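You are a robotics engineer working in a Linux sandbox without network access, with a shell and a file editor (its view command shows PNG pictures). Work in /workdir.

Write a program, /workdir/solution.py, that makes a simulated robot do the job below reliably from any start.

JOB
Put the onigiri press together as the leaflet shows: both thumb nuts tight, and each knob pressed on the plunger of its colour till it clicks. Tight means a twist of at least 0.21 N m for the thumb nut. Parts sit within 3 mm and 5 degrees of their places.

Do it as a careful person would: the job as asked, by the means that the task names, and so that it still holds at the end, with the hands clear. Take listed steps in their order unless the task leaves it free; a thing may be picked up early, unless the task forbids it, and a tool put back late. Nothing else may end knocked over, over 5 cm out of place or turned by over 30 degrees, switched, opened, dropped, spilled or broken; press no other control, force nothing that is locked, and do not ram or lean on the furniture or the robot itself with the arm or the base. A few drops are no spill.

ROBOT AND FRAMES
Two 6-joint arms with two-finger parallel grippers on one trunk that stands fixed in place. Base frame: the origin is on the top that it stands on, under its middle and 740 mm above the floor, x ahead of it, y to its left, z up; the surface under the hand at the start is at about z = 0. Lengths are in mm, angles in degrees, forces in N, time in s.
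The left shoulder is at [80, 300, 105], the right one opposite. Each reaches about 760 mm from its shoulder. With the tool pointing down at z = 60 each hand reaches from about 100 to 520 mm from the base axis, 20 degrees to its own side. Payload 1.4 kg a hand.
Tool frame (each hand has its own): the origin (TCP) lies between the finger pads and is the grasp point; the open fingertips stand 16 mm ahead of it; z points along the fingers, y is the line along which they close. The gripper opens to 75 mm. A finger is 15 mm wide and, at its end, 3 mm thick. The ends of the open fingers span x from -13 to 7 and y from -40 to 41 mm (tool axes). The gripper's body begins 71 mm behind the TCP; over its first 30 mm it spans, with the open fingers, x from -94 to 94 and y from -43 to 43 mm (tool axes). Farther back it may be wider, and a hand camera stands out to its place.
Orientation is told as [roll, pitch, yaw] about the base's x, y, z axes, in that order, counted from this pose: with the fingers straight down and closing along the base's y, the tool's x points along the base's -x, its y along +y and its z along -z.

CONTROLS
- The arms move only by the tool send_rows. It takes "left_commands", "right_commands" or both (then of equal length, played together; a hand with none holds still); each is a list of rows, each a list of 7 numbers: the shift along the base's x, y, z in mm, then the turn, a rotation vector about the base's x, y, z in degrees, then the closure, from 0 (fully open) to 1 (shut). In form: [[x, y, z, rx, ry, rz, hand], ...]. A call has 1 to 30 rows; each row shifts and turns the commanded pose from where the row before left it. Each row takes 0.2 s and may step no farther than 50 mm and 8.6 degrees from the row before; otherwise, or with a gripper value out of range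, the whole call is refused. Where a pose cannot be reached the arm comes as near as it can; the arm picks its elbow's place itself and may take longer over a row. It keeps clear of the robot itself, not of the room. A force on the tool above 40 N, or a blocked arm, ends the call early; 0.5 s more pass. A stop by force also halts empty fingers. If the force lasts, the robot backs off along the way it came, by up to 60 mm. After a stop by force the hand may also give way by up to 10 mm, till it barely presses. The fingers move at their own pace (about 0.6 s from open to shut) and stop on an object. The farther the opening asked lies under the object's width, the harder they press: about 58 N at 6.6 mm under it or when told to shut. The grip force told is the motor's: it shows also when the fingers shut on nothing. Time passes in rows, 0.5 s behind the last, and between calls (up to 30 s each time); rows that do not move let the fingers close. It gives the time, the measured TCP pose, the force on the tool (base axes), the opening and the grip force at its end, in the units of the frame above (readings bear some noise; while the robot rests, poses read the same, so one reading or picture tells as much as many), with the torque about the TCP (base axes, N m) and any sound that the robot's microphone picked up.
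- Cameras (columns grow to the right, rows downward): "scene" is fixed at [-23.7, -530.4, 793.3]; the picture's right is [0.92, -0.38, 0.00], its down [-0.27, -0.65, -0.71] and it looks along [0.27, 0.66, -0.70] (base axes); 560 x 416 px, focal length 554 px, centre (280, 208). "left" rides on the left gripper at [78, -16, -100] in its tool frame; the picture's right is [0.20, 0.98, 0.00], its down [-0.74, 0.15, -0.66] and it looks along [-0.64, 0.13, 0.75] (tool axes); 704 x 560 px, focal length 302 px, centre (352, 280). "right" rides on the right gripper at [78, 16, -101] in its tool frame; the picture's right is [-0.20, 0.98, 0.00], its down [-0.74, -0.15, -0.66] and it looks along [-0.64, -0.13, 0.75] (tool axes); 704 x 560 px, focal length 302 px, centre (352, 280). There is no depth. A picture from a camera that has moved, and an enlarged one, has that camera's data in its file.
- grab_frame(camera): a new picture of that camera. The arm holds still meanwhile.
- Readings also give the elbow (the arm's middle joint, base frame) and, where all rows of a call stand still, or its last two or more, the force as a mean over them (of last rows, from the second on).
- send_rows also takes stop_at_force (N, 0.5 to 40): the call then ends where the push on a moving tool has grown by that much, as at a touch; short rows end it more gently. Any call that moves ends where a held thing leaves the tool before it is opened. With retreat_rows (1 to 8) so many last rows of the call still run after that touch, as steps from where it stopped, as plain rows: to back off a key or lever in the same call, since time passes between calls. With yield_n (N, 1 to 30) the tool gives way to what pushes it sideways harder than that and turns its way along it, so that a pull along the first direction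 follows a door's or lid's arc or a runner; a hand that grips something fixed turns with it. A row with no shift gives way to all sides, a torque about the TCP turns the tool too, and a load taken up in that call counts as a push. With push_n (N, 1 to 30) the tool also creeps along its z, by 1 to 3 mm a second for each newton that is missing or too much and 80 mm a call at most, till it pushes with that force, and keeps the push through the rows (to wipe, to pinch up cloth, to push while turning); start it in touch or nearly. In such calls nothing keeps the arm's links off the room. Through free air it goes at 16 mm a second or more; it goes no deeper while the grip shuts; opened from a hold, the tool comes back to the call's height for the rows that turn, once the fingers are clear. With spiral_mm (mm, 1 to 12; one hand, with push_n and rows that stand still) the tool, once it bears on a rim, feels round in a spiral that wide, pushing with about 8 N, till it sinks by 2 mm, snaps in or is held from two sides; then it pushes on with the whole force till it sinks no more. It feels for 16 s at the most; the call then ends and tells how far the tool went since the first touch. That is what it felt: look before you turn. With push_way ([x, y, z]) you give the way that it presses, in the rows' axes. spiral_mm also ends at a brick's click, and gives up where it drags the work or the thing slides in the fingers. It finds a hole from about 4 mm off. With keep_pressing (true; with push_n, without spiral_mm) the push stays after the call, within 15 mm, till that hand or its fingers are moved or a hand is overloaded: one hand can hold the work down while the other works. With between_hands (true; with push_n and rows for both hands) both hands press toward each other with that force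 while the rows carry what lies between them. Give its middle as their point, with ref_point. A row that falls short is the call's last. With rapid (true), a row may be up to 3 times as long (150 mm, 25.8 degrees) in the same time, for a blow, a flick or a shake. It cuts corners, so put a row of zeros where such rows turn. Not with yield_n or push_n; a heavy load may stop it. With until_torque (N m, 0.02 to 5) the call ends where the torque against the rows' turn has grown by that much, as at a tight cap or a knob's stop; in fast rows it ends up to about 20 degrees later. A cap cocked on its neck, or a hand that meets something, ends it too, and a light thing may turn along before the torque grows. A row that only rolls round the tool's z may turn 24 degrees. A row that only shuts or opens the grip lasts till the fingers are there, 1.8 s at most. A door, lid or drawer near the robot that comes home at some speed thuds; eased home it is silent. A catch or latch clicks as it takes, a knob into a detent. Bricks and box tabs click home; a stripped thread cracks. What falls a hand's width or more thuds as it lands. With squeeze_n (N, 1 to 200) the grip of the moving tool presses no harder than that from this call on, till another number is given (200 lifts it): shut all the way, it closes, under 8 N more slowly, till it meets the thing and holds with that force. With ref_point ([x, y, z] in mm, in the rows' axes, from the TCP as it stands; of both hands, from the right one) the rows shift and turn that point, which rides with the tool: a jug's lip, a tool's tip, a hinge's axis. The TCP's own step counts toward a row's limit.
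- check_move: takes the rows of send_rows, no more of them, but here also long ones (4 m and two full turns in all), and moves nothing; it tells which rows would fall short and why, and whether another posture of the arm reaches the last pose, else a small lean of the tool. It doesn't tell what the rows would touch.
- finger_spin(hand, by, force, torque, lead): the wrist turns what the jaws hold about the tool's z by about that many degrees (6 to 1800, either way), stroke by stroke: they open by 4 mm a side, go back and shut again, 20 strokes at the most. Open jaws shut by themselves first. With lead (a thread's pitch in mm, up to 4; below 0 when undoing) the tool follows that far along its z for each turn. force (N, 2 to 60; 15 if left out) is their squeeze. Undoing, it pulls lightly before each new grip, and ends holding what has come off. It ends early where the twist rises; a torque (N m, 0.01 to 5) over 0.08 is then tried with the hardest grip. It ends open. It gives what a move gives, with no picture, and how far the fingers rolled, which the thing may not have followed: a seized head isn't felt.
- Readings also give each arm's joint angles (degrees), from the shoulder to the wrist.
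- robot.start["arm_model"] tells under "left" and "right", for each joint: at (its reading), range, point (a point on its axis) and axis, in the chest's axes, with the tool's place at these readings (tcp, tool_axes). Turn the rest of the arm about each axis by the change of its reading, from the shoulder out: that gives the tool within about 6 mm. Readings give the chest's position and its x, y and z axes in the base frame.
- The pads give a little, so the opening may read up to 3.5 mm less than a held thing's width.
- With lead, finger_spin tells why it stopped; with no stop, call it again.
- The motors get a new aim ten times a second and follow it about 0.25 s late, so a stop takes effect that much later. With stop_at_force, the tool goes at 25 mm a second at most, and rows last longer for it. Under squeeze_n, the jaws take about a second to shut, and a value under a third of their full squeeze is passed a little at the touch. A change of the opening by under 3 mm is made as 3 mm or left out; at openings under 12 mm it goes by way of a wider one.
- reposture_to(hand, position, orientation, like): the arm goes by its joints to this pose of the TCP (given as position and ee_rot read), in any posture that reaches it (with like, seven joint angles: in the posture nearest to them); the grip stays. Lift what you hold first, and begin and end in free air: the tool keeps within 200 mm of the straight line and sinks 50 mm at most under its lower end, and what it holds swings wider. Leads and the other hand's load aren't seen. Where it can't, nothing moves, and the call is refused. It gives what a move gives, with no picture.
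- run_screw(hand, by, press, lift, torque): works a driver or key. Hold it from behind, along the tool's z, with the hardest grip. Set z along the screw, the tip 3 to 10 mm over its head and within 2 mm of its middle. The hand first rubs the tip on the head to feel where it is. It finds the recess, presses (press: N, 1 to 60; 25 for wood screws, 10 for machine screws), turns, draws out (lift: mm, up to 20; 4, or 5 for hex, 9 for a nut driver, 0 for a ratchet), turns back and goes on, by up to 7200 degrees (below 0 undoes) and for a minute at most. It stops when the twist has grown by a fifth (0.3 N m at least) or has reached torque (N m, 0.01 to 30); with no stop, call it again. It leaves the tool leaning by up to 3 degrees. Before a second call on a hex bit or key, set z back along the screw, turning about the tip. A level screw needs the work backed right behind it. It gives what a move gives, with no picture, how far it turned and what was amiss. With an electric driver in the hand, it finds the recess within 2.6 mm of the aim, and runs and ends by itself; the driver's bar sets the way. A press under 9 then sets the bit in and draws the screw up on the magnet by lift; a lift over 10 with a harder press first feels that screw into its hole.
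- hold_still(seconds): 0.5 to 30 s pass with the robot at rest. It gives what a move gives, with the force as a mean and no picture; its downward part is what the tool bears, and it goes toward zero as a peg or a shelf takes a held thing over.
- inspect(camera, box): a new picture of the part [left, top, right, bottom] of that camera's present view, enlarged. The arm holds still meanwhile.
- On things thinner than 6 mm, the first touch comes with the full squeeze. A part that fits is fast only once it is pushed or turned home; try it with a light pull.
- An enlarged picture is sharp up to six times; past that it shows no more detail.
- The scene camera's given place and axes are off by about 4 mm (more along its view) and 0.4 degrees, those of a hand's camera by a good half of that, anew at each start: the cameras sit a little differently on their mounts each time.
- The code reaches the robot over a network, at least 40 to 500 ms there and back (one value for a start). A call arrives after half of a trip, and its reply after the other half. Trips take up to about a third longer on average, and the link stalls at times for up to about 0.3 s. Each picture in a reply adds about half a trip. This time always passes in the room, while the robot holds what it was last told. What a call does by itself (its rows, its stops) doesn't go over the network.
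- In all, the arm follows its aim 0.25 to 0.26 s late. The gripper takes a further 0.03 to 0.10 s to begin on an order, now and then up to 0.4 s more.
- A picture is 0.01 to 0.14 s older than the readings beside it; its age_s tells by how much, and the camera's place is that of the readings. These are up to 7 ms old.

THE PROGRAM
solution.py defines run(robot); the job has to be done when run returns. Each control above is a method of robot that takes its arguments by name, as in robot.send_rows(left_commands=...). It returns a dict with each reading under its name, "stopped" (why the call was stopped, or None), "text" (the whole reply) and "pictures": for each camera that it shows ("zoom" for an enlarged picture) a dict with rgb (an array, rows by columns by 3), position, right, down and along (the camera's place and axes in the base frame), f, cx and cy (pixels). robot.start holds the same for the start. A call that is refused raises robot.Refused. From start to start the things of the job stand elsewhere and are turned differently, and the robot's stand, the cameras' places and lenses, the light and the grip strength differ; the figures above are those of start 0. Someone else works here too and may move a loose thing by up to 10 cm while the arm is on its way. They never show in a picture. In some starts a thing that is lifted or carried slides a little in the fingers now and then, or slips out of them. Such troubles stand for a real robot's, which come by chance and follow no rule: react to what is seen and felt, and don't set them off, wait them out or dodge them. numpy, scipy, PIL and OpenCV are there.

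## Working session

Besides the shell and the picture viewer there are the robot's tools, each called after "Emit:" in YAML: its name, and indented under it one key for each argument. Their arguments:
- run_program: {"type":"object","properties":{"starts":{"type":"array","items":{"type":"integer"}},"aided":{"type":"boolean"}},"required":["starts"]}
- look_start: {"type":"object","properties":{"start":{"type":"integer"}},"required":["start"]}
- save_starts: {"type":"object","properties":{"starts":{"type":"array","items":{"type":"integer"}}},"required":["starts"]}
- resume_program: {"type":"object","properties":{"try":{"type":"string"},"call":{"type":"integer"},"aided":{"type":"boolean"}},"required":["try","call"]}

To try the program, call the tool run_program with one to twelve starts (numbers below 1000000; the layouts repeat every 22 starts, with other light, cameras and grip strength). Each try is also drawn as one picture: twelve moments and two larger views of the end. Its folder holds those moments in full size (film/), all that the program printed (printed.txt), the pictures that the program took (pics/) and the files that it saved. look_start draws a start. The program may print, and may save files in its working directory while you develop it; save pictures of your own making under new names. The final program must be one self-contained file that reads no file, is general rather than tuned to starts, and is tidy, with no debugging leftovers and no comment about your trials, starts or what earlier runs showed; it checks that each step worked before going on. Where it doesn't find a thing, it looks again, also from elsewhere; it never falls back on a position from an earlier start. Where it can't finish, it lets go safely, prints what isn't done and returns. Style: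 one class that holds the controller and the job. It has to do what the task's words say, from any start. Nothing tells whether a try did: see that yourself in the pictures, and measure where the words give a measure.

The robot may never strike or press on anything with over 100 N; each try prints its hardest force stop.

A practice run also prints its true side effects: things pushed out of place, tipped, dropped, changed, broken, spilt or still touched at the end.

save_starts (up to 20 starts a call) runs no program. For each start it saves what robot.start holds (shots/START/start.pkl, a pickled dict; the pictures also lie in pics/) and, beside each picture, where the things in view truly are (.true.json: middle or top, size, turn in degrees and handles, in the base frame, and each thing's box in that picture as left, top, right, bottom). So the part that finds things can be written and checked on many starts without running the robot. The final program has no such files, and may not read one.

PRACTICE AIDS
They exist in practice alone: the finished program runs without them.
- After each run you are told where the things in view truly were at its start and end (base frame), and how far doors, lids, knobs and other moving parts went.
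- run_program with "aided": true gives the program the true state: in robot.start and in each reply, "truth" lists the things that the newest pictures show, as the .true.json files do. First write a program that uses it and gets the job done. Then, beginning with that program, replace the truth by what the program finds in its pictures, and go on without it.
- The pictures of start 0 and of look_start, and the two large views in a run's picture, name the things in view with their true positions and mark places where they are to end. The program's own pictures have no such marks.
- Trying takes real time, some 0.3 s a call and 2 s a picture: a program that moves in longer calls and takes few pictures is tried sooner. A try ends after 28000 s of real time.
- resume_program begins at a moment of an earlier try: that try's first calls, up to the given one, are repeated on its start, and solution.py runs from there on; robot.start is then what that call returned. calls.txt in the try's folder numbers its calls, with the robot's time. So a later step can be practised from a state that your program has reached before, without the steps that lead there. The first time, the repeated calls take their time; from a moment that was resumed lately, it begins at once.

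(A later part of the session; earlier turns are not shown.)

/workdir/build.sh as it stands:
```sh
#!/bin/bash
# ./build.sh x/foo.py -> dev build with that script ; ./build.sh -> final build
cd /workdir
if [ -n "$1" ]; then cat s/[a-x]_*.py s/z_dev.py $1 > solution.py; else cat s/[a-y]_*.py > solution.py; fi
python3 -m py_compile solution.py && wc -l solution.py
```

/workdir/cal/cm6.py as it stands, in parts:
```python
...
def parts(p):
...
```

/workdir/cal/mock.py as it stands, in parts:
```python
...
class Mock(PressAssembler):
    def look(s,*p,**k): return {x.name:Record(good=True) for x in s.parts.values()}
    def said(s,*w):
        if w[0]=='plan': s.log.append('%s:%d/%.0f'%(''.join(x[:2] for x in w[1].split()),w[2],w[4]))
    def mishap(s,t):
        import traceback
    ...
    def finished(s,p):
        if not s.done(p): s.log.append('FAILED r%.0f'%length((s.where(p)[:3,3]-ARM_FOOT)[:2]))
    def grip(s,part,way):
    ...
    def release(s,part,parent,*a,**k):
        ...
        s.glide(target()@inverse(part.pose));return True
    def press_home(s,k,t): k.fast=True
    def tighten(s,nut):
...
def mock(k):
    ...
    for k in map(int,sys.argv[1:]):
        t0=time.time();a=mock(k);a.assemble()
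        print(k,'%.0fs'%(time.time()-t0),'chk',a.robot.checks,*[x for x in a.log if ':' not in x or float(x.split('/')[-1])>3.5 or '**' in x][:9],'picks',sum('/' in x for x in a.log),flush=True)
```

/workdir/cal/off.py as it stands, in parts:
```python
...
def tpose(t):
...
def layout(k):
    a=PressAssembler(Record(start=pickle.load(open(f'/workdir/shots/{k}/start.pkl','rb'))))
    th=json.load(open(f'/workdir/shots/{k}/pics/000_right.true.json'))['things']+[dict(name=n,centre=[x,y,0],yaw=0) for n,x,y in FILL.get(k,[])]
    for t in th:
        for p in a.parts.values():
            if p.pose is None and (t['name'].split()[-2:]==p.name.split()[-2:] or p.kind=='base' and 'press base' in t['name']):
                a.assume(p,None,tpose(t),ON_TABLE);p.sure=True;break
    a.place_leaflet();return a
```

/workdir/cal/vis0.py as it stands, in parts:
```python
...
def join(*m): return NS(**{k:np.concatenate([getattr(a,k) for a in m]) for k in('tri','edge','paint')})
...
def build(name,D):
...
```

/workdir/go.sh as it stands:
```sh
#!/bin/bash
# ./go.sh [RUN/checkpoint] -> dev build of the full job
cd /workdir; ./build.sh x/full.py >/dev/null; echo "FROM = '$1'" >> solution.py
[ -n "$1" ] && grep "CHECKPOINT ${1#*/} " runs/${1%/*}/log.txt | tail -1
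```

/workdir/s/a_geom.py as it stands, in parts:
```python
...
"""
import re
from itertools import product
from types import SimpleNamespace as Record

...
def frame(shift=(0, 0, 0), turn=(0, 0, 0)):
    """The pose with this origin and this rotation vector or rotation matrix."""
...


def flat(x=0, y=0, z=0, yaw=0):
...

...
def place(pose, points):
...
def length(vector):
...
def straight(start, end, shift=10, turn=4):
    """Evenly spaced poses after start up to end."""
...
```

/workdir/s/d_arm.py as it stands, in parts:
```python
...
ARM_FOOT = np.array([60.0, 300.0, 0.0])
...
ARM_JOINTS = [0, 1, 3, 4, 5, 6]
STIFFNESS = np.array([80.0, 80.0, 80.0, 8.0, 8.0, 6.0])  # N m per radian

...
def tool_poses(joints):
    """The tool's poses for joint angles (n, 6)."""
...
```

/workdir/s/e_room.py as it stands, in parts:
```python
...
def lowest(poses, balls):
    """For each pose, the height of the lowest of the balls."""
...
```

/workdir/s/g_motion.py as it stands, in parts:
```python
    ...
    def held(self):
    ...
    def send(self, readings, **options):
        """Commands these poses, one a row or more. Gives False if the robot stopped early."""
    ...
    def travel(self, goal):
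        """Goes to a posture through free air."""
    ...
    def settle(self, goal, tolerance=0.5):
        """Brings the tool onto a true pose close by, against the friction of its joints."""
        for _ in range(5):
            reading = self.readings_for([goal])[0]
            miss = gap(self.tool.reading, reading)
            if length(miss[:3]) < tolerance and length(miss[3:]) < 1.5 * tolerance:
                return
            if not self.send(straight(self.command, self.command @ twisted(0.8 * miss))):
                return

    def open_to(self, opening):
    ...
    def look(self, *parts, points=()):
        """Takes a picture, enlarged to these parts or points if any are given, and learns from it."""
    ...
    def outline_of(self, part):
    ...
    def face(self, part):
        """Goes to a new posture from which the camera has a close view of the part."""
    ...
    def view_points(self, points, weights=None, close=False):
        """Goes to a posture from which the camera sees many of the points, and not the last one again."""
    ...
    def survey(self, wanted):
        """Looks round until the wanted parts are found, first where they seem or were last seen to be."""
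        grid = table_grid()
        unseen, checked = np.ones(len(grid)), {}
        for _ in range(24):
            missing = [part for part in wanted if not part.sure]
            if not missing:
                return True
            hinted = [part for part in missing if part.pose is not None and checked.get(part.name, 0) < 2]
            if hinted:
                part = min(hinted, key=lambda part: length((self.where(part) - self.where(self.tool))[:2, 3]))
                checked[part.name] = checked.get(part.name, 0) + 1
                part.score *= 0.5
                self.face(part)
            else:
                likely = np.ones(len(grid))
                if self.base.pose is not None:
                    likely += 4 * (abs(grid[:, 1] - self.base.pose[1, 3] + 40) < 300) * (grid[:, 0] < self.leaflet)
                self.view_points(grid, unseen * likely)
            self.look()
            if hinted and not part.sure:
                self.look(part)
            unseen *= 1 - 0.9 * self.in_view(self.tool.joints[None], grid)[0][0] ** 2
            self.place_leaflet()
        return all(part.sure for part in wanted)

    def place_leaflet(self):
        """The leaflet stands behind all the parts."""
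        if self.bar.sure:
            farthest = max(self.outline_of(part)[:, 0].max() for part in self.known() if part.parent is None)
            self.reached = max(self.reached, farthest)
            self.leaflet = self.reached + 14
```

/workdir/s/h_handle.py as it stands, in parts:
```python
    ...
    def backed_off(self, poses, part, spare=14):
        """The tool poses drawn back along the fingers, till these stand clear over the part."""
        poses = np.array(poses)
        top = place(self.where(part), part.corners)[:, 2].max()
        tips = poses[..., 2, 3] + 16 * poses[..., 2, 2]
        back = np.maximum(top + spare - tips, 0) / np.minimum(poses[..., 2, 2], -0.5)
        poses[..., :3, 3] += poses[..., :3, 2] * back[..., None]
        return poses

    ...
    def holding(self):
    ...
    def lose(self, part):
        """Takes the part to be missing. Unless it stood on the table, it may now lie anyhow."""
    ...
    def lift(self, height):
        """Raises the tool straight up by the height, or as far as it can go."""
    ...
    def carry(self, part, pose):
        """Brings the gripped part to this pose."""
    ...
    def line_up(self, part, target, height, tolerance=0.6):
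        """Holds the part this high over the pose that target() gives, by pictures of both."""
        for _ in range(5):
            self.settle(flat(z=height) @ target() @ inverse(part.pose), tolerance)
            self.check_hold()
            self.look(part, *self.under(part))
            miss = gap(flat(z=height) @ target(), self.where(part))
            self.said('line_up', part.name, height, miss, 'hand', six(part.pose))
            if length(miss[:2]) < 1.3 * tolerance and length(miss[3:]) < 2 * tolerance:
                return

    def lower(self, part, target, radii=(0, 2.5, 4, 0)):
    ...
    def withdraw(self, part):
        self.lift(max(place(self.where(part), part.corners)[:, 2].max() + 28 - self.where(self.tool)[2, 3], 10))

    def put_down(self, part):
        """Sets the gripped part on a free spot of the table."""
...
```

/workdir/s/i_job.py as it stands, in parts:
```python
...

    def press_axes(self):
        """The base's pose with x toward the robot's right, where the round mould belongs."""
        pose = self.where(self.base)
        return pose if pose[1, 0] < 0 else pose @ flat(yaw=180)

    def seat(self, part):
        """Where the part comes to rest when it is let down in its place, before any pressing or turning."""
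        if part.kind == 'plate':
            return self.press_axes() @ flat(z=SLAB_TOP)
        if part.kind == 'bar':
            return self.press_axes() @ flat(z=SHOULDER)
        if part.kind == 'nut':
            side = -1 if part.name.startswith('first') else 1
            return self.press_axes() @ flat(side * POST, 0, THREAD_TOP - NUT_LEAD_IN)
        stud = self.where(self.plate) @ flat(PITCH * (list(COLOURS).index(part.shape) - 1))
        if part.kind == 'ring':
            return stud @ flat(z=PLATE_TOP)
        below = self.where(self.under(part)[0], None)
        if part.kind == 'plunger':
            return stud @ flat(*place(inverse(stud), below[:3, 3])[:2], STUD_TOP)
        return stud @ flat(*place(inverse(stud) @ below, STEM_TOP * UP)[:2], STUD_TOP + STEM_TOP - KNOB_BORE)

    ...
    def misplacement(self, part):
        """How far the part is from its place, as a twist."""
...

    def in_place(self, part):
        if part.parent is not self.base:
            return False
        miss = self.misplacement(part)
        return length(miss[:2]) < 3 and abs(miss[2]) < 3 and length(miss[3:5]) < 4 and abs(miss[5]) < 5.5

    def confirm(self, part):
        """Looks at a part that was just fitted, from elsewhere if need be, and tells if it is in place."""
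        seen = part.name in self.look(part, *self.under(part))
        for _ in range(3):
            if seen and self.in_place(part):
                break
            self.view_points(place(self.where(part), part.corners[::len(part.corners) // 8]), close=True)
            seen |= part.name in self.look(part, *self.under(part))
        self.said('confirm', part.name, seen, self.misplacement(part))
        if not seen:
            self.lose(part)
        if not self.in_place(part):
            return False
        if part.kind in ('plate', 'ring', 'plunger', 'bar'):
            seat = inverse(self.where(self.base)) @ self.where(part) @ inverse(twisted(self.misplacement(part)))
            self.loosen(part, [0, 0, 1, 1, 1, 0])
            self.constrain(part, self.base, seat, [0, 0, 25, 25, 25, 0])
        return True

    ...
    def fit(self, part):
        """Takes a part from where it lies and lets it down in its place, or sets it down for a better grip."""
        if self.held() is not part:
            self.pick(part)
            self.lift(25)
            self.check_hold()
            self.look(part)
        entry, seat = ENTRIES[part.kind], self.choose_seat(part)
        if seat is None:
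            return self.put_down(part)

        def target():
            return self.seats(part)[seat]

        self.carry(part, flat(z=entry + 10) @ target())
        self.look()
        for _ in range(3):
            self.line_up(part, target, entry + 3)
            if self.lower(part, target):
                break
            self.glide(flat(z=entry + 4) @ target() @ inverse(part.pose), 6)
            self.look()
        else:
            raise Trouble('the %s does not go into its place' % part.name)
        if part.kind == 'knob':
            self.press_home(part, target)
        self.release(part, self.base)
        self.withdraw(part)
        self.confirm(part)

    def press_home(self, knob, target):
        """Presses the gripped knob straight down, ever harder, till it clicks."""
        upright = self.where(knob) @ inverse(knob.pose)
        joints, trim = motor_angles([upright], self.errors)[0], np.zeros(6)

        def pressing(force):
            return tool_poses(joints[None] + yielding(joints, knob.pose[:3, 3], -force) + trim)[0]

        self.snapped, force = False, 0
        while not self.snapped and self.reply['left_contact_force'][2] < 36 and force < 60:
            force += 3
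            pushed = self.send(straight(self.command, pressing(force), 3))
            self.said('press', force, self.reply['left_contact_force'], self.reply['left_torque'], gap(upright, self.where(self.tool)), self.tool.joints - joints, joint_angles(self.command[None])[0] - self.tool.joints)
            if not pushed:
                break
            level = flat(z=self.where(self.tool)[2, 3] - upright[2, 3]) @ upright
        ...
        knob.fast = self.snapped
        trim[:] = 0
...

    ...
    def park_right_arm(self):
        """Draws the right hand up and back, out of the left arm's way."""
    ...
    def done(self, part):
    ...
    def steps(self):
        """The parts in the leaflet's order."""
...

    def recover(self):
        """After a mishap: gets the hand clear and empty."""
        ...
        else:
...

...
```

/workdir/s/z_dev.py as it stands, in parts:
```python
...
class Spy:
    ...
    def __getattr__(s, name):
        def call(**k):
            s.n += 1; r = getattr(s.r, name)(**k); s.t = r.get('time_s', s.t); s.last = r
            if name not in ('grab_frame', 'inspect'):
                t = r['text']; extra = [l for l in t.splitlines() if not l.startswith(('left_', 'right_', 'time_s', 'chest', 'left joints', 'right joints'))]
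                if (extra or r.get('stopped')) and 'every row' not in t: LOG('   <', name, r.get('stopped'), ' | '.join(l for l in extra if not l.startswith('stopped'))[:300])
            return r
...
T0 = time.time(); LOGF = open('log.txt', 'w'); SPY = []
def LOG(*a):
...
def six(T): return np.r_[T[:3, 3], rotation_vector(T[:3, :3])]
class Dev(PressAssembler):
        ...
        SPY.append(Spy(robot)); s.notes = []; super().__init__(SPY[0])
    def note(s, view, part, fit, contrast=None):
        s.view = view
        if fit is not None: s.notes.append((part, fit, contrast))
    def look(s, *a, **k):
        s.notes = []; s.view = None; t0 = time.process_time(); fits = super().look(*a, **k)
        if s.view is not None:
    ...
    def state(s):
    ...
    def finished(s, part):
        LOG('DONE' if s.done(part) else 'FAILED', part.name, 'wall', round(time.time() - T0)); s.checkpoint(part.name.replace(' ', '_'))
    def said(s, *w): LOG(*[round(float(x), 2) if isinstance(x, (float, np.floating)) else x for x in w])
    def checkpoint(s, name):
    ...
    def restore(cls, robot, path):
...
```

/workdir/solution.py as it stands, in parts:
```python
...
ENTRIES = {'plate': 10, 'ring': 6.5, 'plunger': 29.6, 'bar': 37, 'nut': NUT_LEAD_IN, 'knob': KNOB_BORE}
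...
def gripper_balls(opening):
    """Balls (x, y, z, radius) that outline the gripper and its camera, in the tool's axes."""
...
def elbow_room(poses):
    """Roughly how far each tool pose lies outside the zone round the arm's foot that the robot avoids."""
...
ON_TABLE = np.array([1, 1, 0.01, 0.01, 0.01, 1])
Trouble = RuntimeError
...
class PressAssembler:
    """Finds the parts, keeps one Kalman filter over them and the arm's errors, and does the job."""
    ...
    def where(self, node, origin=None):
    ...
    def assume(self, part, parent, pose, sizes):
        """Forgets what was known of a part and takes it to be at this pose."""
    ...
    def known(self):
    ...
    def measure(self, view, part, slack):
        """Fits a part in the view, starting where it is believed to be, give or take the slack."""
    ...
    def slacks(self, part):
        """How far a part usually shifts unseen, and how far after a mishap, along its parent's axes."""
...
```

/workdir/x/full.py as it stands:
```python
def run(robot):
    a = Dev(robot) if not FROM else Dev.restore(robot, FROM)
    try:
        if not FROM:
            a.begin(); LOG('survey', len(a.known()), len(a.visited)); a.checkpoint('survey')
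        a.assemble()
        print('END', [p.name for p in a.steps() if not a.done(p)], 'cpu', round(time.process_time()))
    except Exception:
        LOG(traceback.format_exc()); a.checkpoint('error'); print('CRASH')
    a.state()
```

```bash
cd /workdir && python3 - <<'E'
def sub(path, old, new, count=1):
    t=open(path).read(); assert t.count(old)>=1,(path,old[:60]); open(path,'w').write(t.replace(old,new) if count==0 else t.replace(old,new,count))
sub('s/g_motion.py',"farthest = max(self.outline_of(part)[:, 0].max() for part in self.known() if part.parent is None)","farthest = max(self.outline_of(part)[:, 0].max() for part in self.known())")
sub('s/g_motion.py',"        if self.bar.sure:\n            farthest","        if self.bar.sure and not self.held():\n            farthest")
J='s/i_job.py'
sub(J,'''    def press_axes(self):
        """The base's pose with x toward the robot's right, where the round mould belongs."""
        pose = self.where(self.base)
        return pose if pose[1, 0] < 0 else pose @ flat(yaw=180)

''','')
sub(J,"self.press_axes()","self.where(self.base)",0)
sub(J,'''    def in_place(self, part):
        if part.parent is not self.base:
            return False
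        miss = self.misplacement(part)
        return length(miss[:2]) < 3 and abs(miss[2]) < 3 and length(miss[3:5]) < 4 and abs(miss[5]) < 5.5
''','''    def near_place(self, part):
        miss = self.misplacement(part)
        return length(miss[:2]) < 3 and abs(miss[2]) < 3 and length(miss[3:5]) < 4 and abs(miss[5]) < 5.5

    def in_place(self, part):
        return part.parent is self.base and self.near_place(part)
''')
sub(J,"            self.view_points(place(self.where(part), part.corners[::len(part.corners) // 8]), close=True)\n","            self.face(part)\n")
sub(J,'''        self.carry(part, flat(z=entry + 10) @ target())
        self.look()
        for _ in range(3):
''','''        self.carry(part, flat(z=entry + 10) @ target())
        if not self.press_shown(self.look()):
            self.check_press()
            self.carry(part, flat(z=entry + 10) @ target())
            self.look()
        self.snapped = False
        for _ in range(3):
''')
sub(J,'''    def press_home(self, knob, target):''','''    def press_shown(self, fits):
        return any(part.name in fits for part in self.known() if self.base is part or self.base is part.parent)

    def check_press(self):
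        """Makes sure from elsewhere that the press still stands where it was."""
        for _ in range(3):
            self.face(self.base)
            if self.press_shown(self.look()):
                return
        self.base.sure, self.base.score = False, 0
        raise Trouble('the press is not where it was')

    def press_home(self, knob):''')
sub(J,"self.press_home(part, target)","self.press_home(part)")
sub(J,"        self.snapped, force = False, 0\n","        force = 0\n")
t=open(J).read(); t=t[:t.index("    def recover(self):")]
t+='''    def locked_in(self, part):
        """Whether a later part already sits on this one."""
        later = list(ENTRIES)[list(ENTRIES).index(part.kind) + 1:]
        return any(other.kind in later and other.parent is self.base
                   and (part.shape == other.shape or None in (part.shape, other.shape))
                   for other in self.parts.values())

    def next_step(self):
        return next((part for part in self.steps() if not self.done(part) and not self.locked_in(part)), None)

    def recover(self, keep):
        """After a mishap: gets the hand clear. What it still holds is kept or put down."""
        part = self.held()
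        if part:
            self.open_to(0)
            miss = self.misplacement(part)
        if part and not self.holding():
            self.lose(part)
        if not self.held():
            self.open_to(max(self.reply['left_opening'], 44))
            self.lift(40)
        elif part.fast or part.kind == 'nut' and miss[2] < 2 and length(miss[:2]) < 4:
            self.release(part, self.base)
            self.withdraw(part)
        else:
            self.lift(ENTRIES[part.kind] + 10)
            self.look(part)
            if not keep:
                self.put_down(part)

    def begin(self):
        """Makes room and finds the parts."""
        self.park_right_arm()
        self.lift(25)
        self.look()
        self.survey(list(self.parts.values()))
        self.work_area = cv2.convexHull(np.float32([self.where(part)[:2, 3] for part in self.known()]))

    def step(self, part):
        """Does the next thing that this part needs; with no part left, looks the press over."""
        if not self.survey([self.base]):
            raise Trouble('the base is not to be found')
        if self.held() and self.held() is not part:
            self.put_down(self.held())
        if part is None:
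            for _ in range(2):
                self.face(self.bar)
                self.look()
        elif part.kind == 'nut' and self.in_place(part):
            self.tighten(part)
        else:
            self.fit(part)

    def assemble(self):
        """Works through the steps, and tries each again after a mishap."""
        tries, mishaps, looked_over = Counter(), 0, False
        while self.next_step() or not looked_over:
            part = self.next_step()
            tries[part and part.name] += 1
            if max(tries.values()) > 10:
                return
            try:
                if mishaps:
                    self.recover(keep=mishaps < 2)
                self.step(part)
                mishaps, looked_over = 0, part is None
                self.finished(part)  # DEV
            except (Trouble, self.robot.Refused) as trouble:
                print('Trying again, as %s.' % trouble)
                self.mishap(trouble)  # DEV
                mishaps += 1

    def leave(self):
        """Lets go of what is held and takes the hand clear of everything."""
        try:
            if self.held():
                self.recover(keep=False)
            self.lift(30)
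            self.travel(PARKED)
        except (Trouble, self.robot.Refused):
            if self.held():
                self.send(straight(self.command, flat(z=-300) @ self.command), stop_at_force=8)
                self.release(self.held(), None)
            self.lift(100)

    def work(self):
        try:
            self.begin()
            self.assemble()
        except (Trouble, self.robot.Refused) as trouble:
            print('Giving up, as %s.' % trouble)
        self.leave()
        undone = [part.name for part in self.steps() if not self.done(part)]
        print('Not done: %s.' % ', '.join(undone) if undone else 'The press is put together.')
'''
open(J,'w').write(t)
open('s/y_run.py','w').write('''

def run(robot):
    PressAssembler(robot).work()
''')
sub('s/a_geom.py',"import re\n","import re\nfrom collections import Counter\n")
sub('s/d_arm.py',"STIFFNESS =","PARKED = np.array([0.0, -25.0, 90.0, 80.0, 90.0, 0.0])\nSTIFFNESS =")
H='s/h_handle.py'
sub(H,'''        for _ in range(5):
            self.settle(flat(z=height)''','''        before = self.pictures
        for _ in range(5):
            self.settle(flat(z=height)''')
sub(H,'''            if length(miss[:2]) < 1.3 * tolerance and length(miss[3:]) < 2 * tolerance:
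                return
''','''            if part.seen > before and length(miss[:2]) < 1.3 * tolerance and length(miss[3:]) < 2 * tolerance:
                return
        if part.seen <= before and not self.regain(part):
            raise Trouble('the %s does not lie right in the fingers' % part.name)

    def regain(self, part):
        """Looks for a part that has shifted far between the pads. Tells if it is seen again."""
        hold, best = part.pose, Record(quality=0.55)
        for turn, slide in product(range(-45, 46, 15), (0, 6)):
            part.pose = frame((0, 0, slide), (0, turn, 0)) @ hold
            fit = self.measure(self.view, part, self.slacks(part)[1])
            if fit and fit.good and fit.quality > best.quality:
                best = fit
        part.pose = hold
        if best.quality > 0.55:
            self.assume(part, self.tool, self.camera.pose @ best.pose, self.slacks(part)[0])
        return part.name in self.look(part)
''')
sub(H,"top = place(self.where(part), part.corners)[:, 2].max()","top = self.outline_of(part)[:, 2].max()")
sub(H,"max(place(self.where(part), part.corners)[:, 2].max() + 28","max(self.outline_of(part)[:, 2].max() + 28")
D='s/z_dev.py'
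sub(D,"        LOG('DONE' if s.done(part) else 'FAILED', part.name, 'wall', round(time.time() - T0)); s.checkpoint(part.name.replace(' ', '_'))",
"        if part and s.done(part): LOG('DONE', part.name, 'wall', round(time.time() - T0)); s.checkpoint(part.name.replace(' ', '_'))\n    def dump(s, part, spot, views, close):\n        pickle.dump(dict(part=part.name, spot=spot, close=[{**vars(v), 'cache': {}} for v in close], views=[{**vars(v), 'cache': {}, 'evidence': np.float16(v.evidence)} for v in views], truth=getattr(SPY[0], 'truth', None)), open('examine%d.pkl' % SPY[0].n, 'wb'))")
sub(D,"s.last = r\n","s.last = r\n            if r.get('truth'): s.truth = r['truth']\n")
sub(D,"    def note(s, view, part, fit, contrast=None):\n        s.view = view\n","    def note(s, view, part, fit, contrast=None):\n")
sub(D,"s.notes = []; s.view = None; t0","s.notes = []; t0")
sub(D,"if (extra or r.get('stopped')) and 'every row' not in t:","if (extra or r.get('stopped')) and name != 'check_move':")
open('x/full.py','w').write('''def run(robot):
    a = Dev(robot) if not FROM else Dev.restore(robot, FROM)
    try:
        if not FROM:
            a.begin(); LOG('survey', len(a.known()), len(a.visited)); a.checkpoint('survey')
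        a.assemble(); a.leave()
        print('END', [p.name for p in a.steps() if not a.done(p)], 'cpu', round(time.process_time()))
    except Exception:
        LOG(traceback.format_exc()); a.checkpoint('error'); print('CRASH')
    a.state()
''')
open('build.sh','w').write('''#!/bin/bash
# ./build.sh x/foo.py -> dev build with that script ; ./build.sh -> final build
cd /workdir
if [ -n "$1" ]; then cat s/[a-x]_*.py s/z_dev.py $1 > solution.py; else cat s/[a-y]_*.py | grep -v -e '# DEV$' -e '^ *self.said(' > solution.py; fi
python3 -m py_compile solution.py && wc -l solution.py
''')
M='cal/mock.py'
sub(M,"    def look(s,*p,**k): return","    def look(s,*p,**k):\n        s.pictures+=1\n        for x in s.parts.values(): x.seen=s.pictures\n        return")
sub(M,"def press_home(s,k,t)","def press_home(s,k)")
sub(M,"        if not s.done(p): s.log.append('FAILED r%.0f'%length((s.where(p)[:3,3]-ARM_FOOT)[:2]))","        pass")
sub(M,"a.assemble()\n","a.assemble();a.leave();a.log+=['FAILED']*bool(a.next_step())\n")
sub('cal/off.py',"a.assume(p,None,tpose(t),ON_TABLE)","a.assume(p,None,tpose(t if p.kind!='base' else {**t,'yaw':t['yaw']%180-180}),ON_TABLE)")
E
cd cal; python3 - <<'E'
from off import *
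T=tool_poses(PARKED[None]);print(six(T[0]),lowest(T,gripper_balls(75)),elbow_room(T))
for q in ([0,-25,75,80,90,0],[0,-15,75,80,90,0],[0,-35,90,80,90,0]):
    T=tool_poses(np.array([q],float));print(q,T[0,:3,3],lowest(T,gripper_balls(75)),elbow_room(T))
E
timeout 300 python3 mock.py 0 1 12 16
```

```text
[266.88 300.   280.08   0.   145.     0.  ] [263.53] [-4.07]
[0, -25, 75, 80, 90, 0] [273.32 300.   359.51] [344.63] [-2.97]
[0, -15, 75, 80, 90, 0] [314.58 300.   322.07] [305.96] [40.37]
[0, -35, 90, 80, 90, 0] [233.63 300.   309.87] [294.31] [-40.63]
0 8s chk 20 picks 13
1 13s chk 58 heri:0/10 trri:40/4 yekn:-15/4 picks 14
12 9s chk 19 picks 13
16 12s chk 26 mopl:10/4 sethnu:-15/8 picks 13
```

```bash
cd /workdir && sed -i 's/PARKED = np.array(\[0.0, -25.0, 90.0/PARKED = np.array([0.0, -15.0, 75.0/' s/d_arm.py && ./go.sh && cat > sm.sh <<'E'
#!/bin/bash
# ./sm.sh N : summary of the last N runs
cd /workdir; for d in $(ls -d runs/*/ | tail -$1); do echo "== $d $(grep -c DONE $d/log.txt) done, $(grep -E 'DONE' $d/log.txt | tail -1) picks $(grep -c '] plan' $d/log.txt) $(grep -o 'survey [0-9]* [0-9]*' $d/log.txt)"; grep -E -e "MISHAP|Error|examined|put_down|   < " $d/log.txt | grep -v -e "heard: snap$" -e "torque grew" -e "push .*grew" | cut -c1-${2:-200} | head -${3:-8}; done
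E
```

```text
(no output)
```

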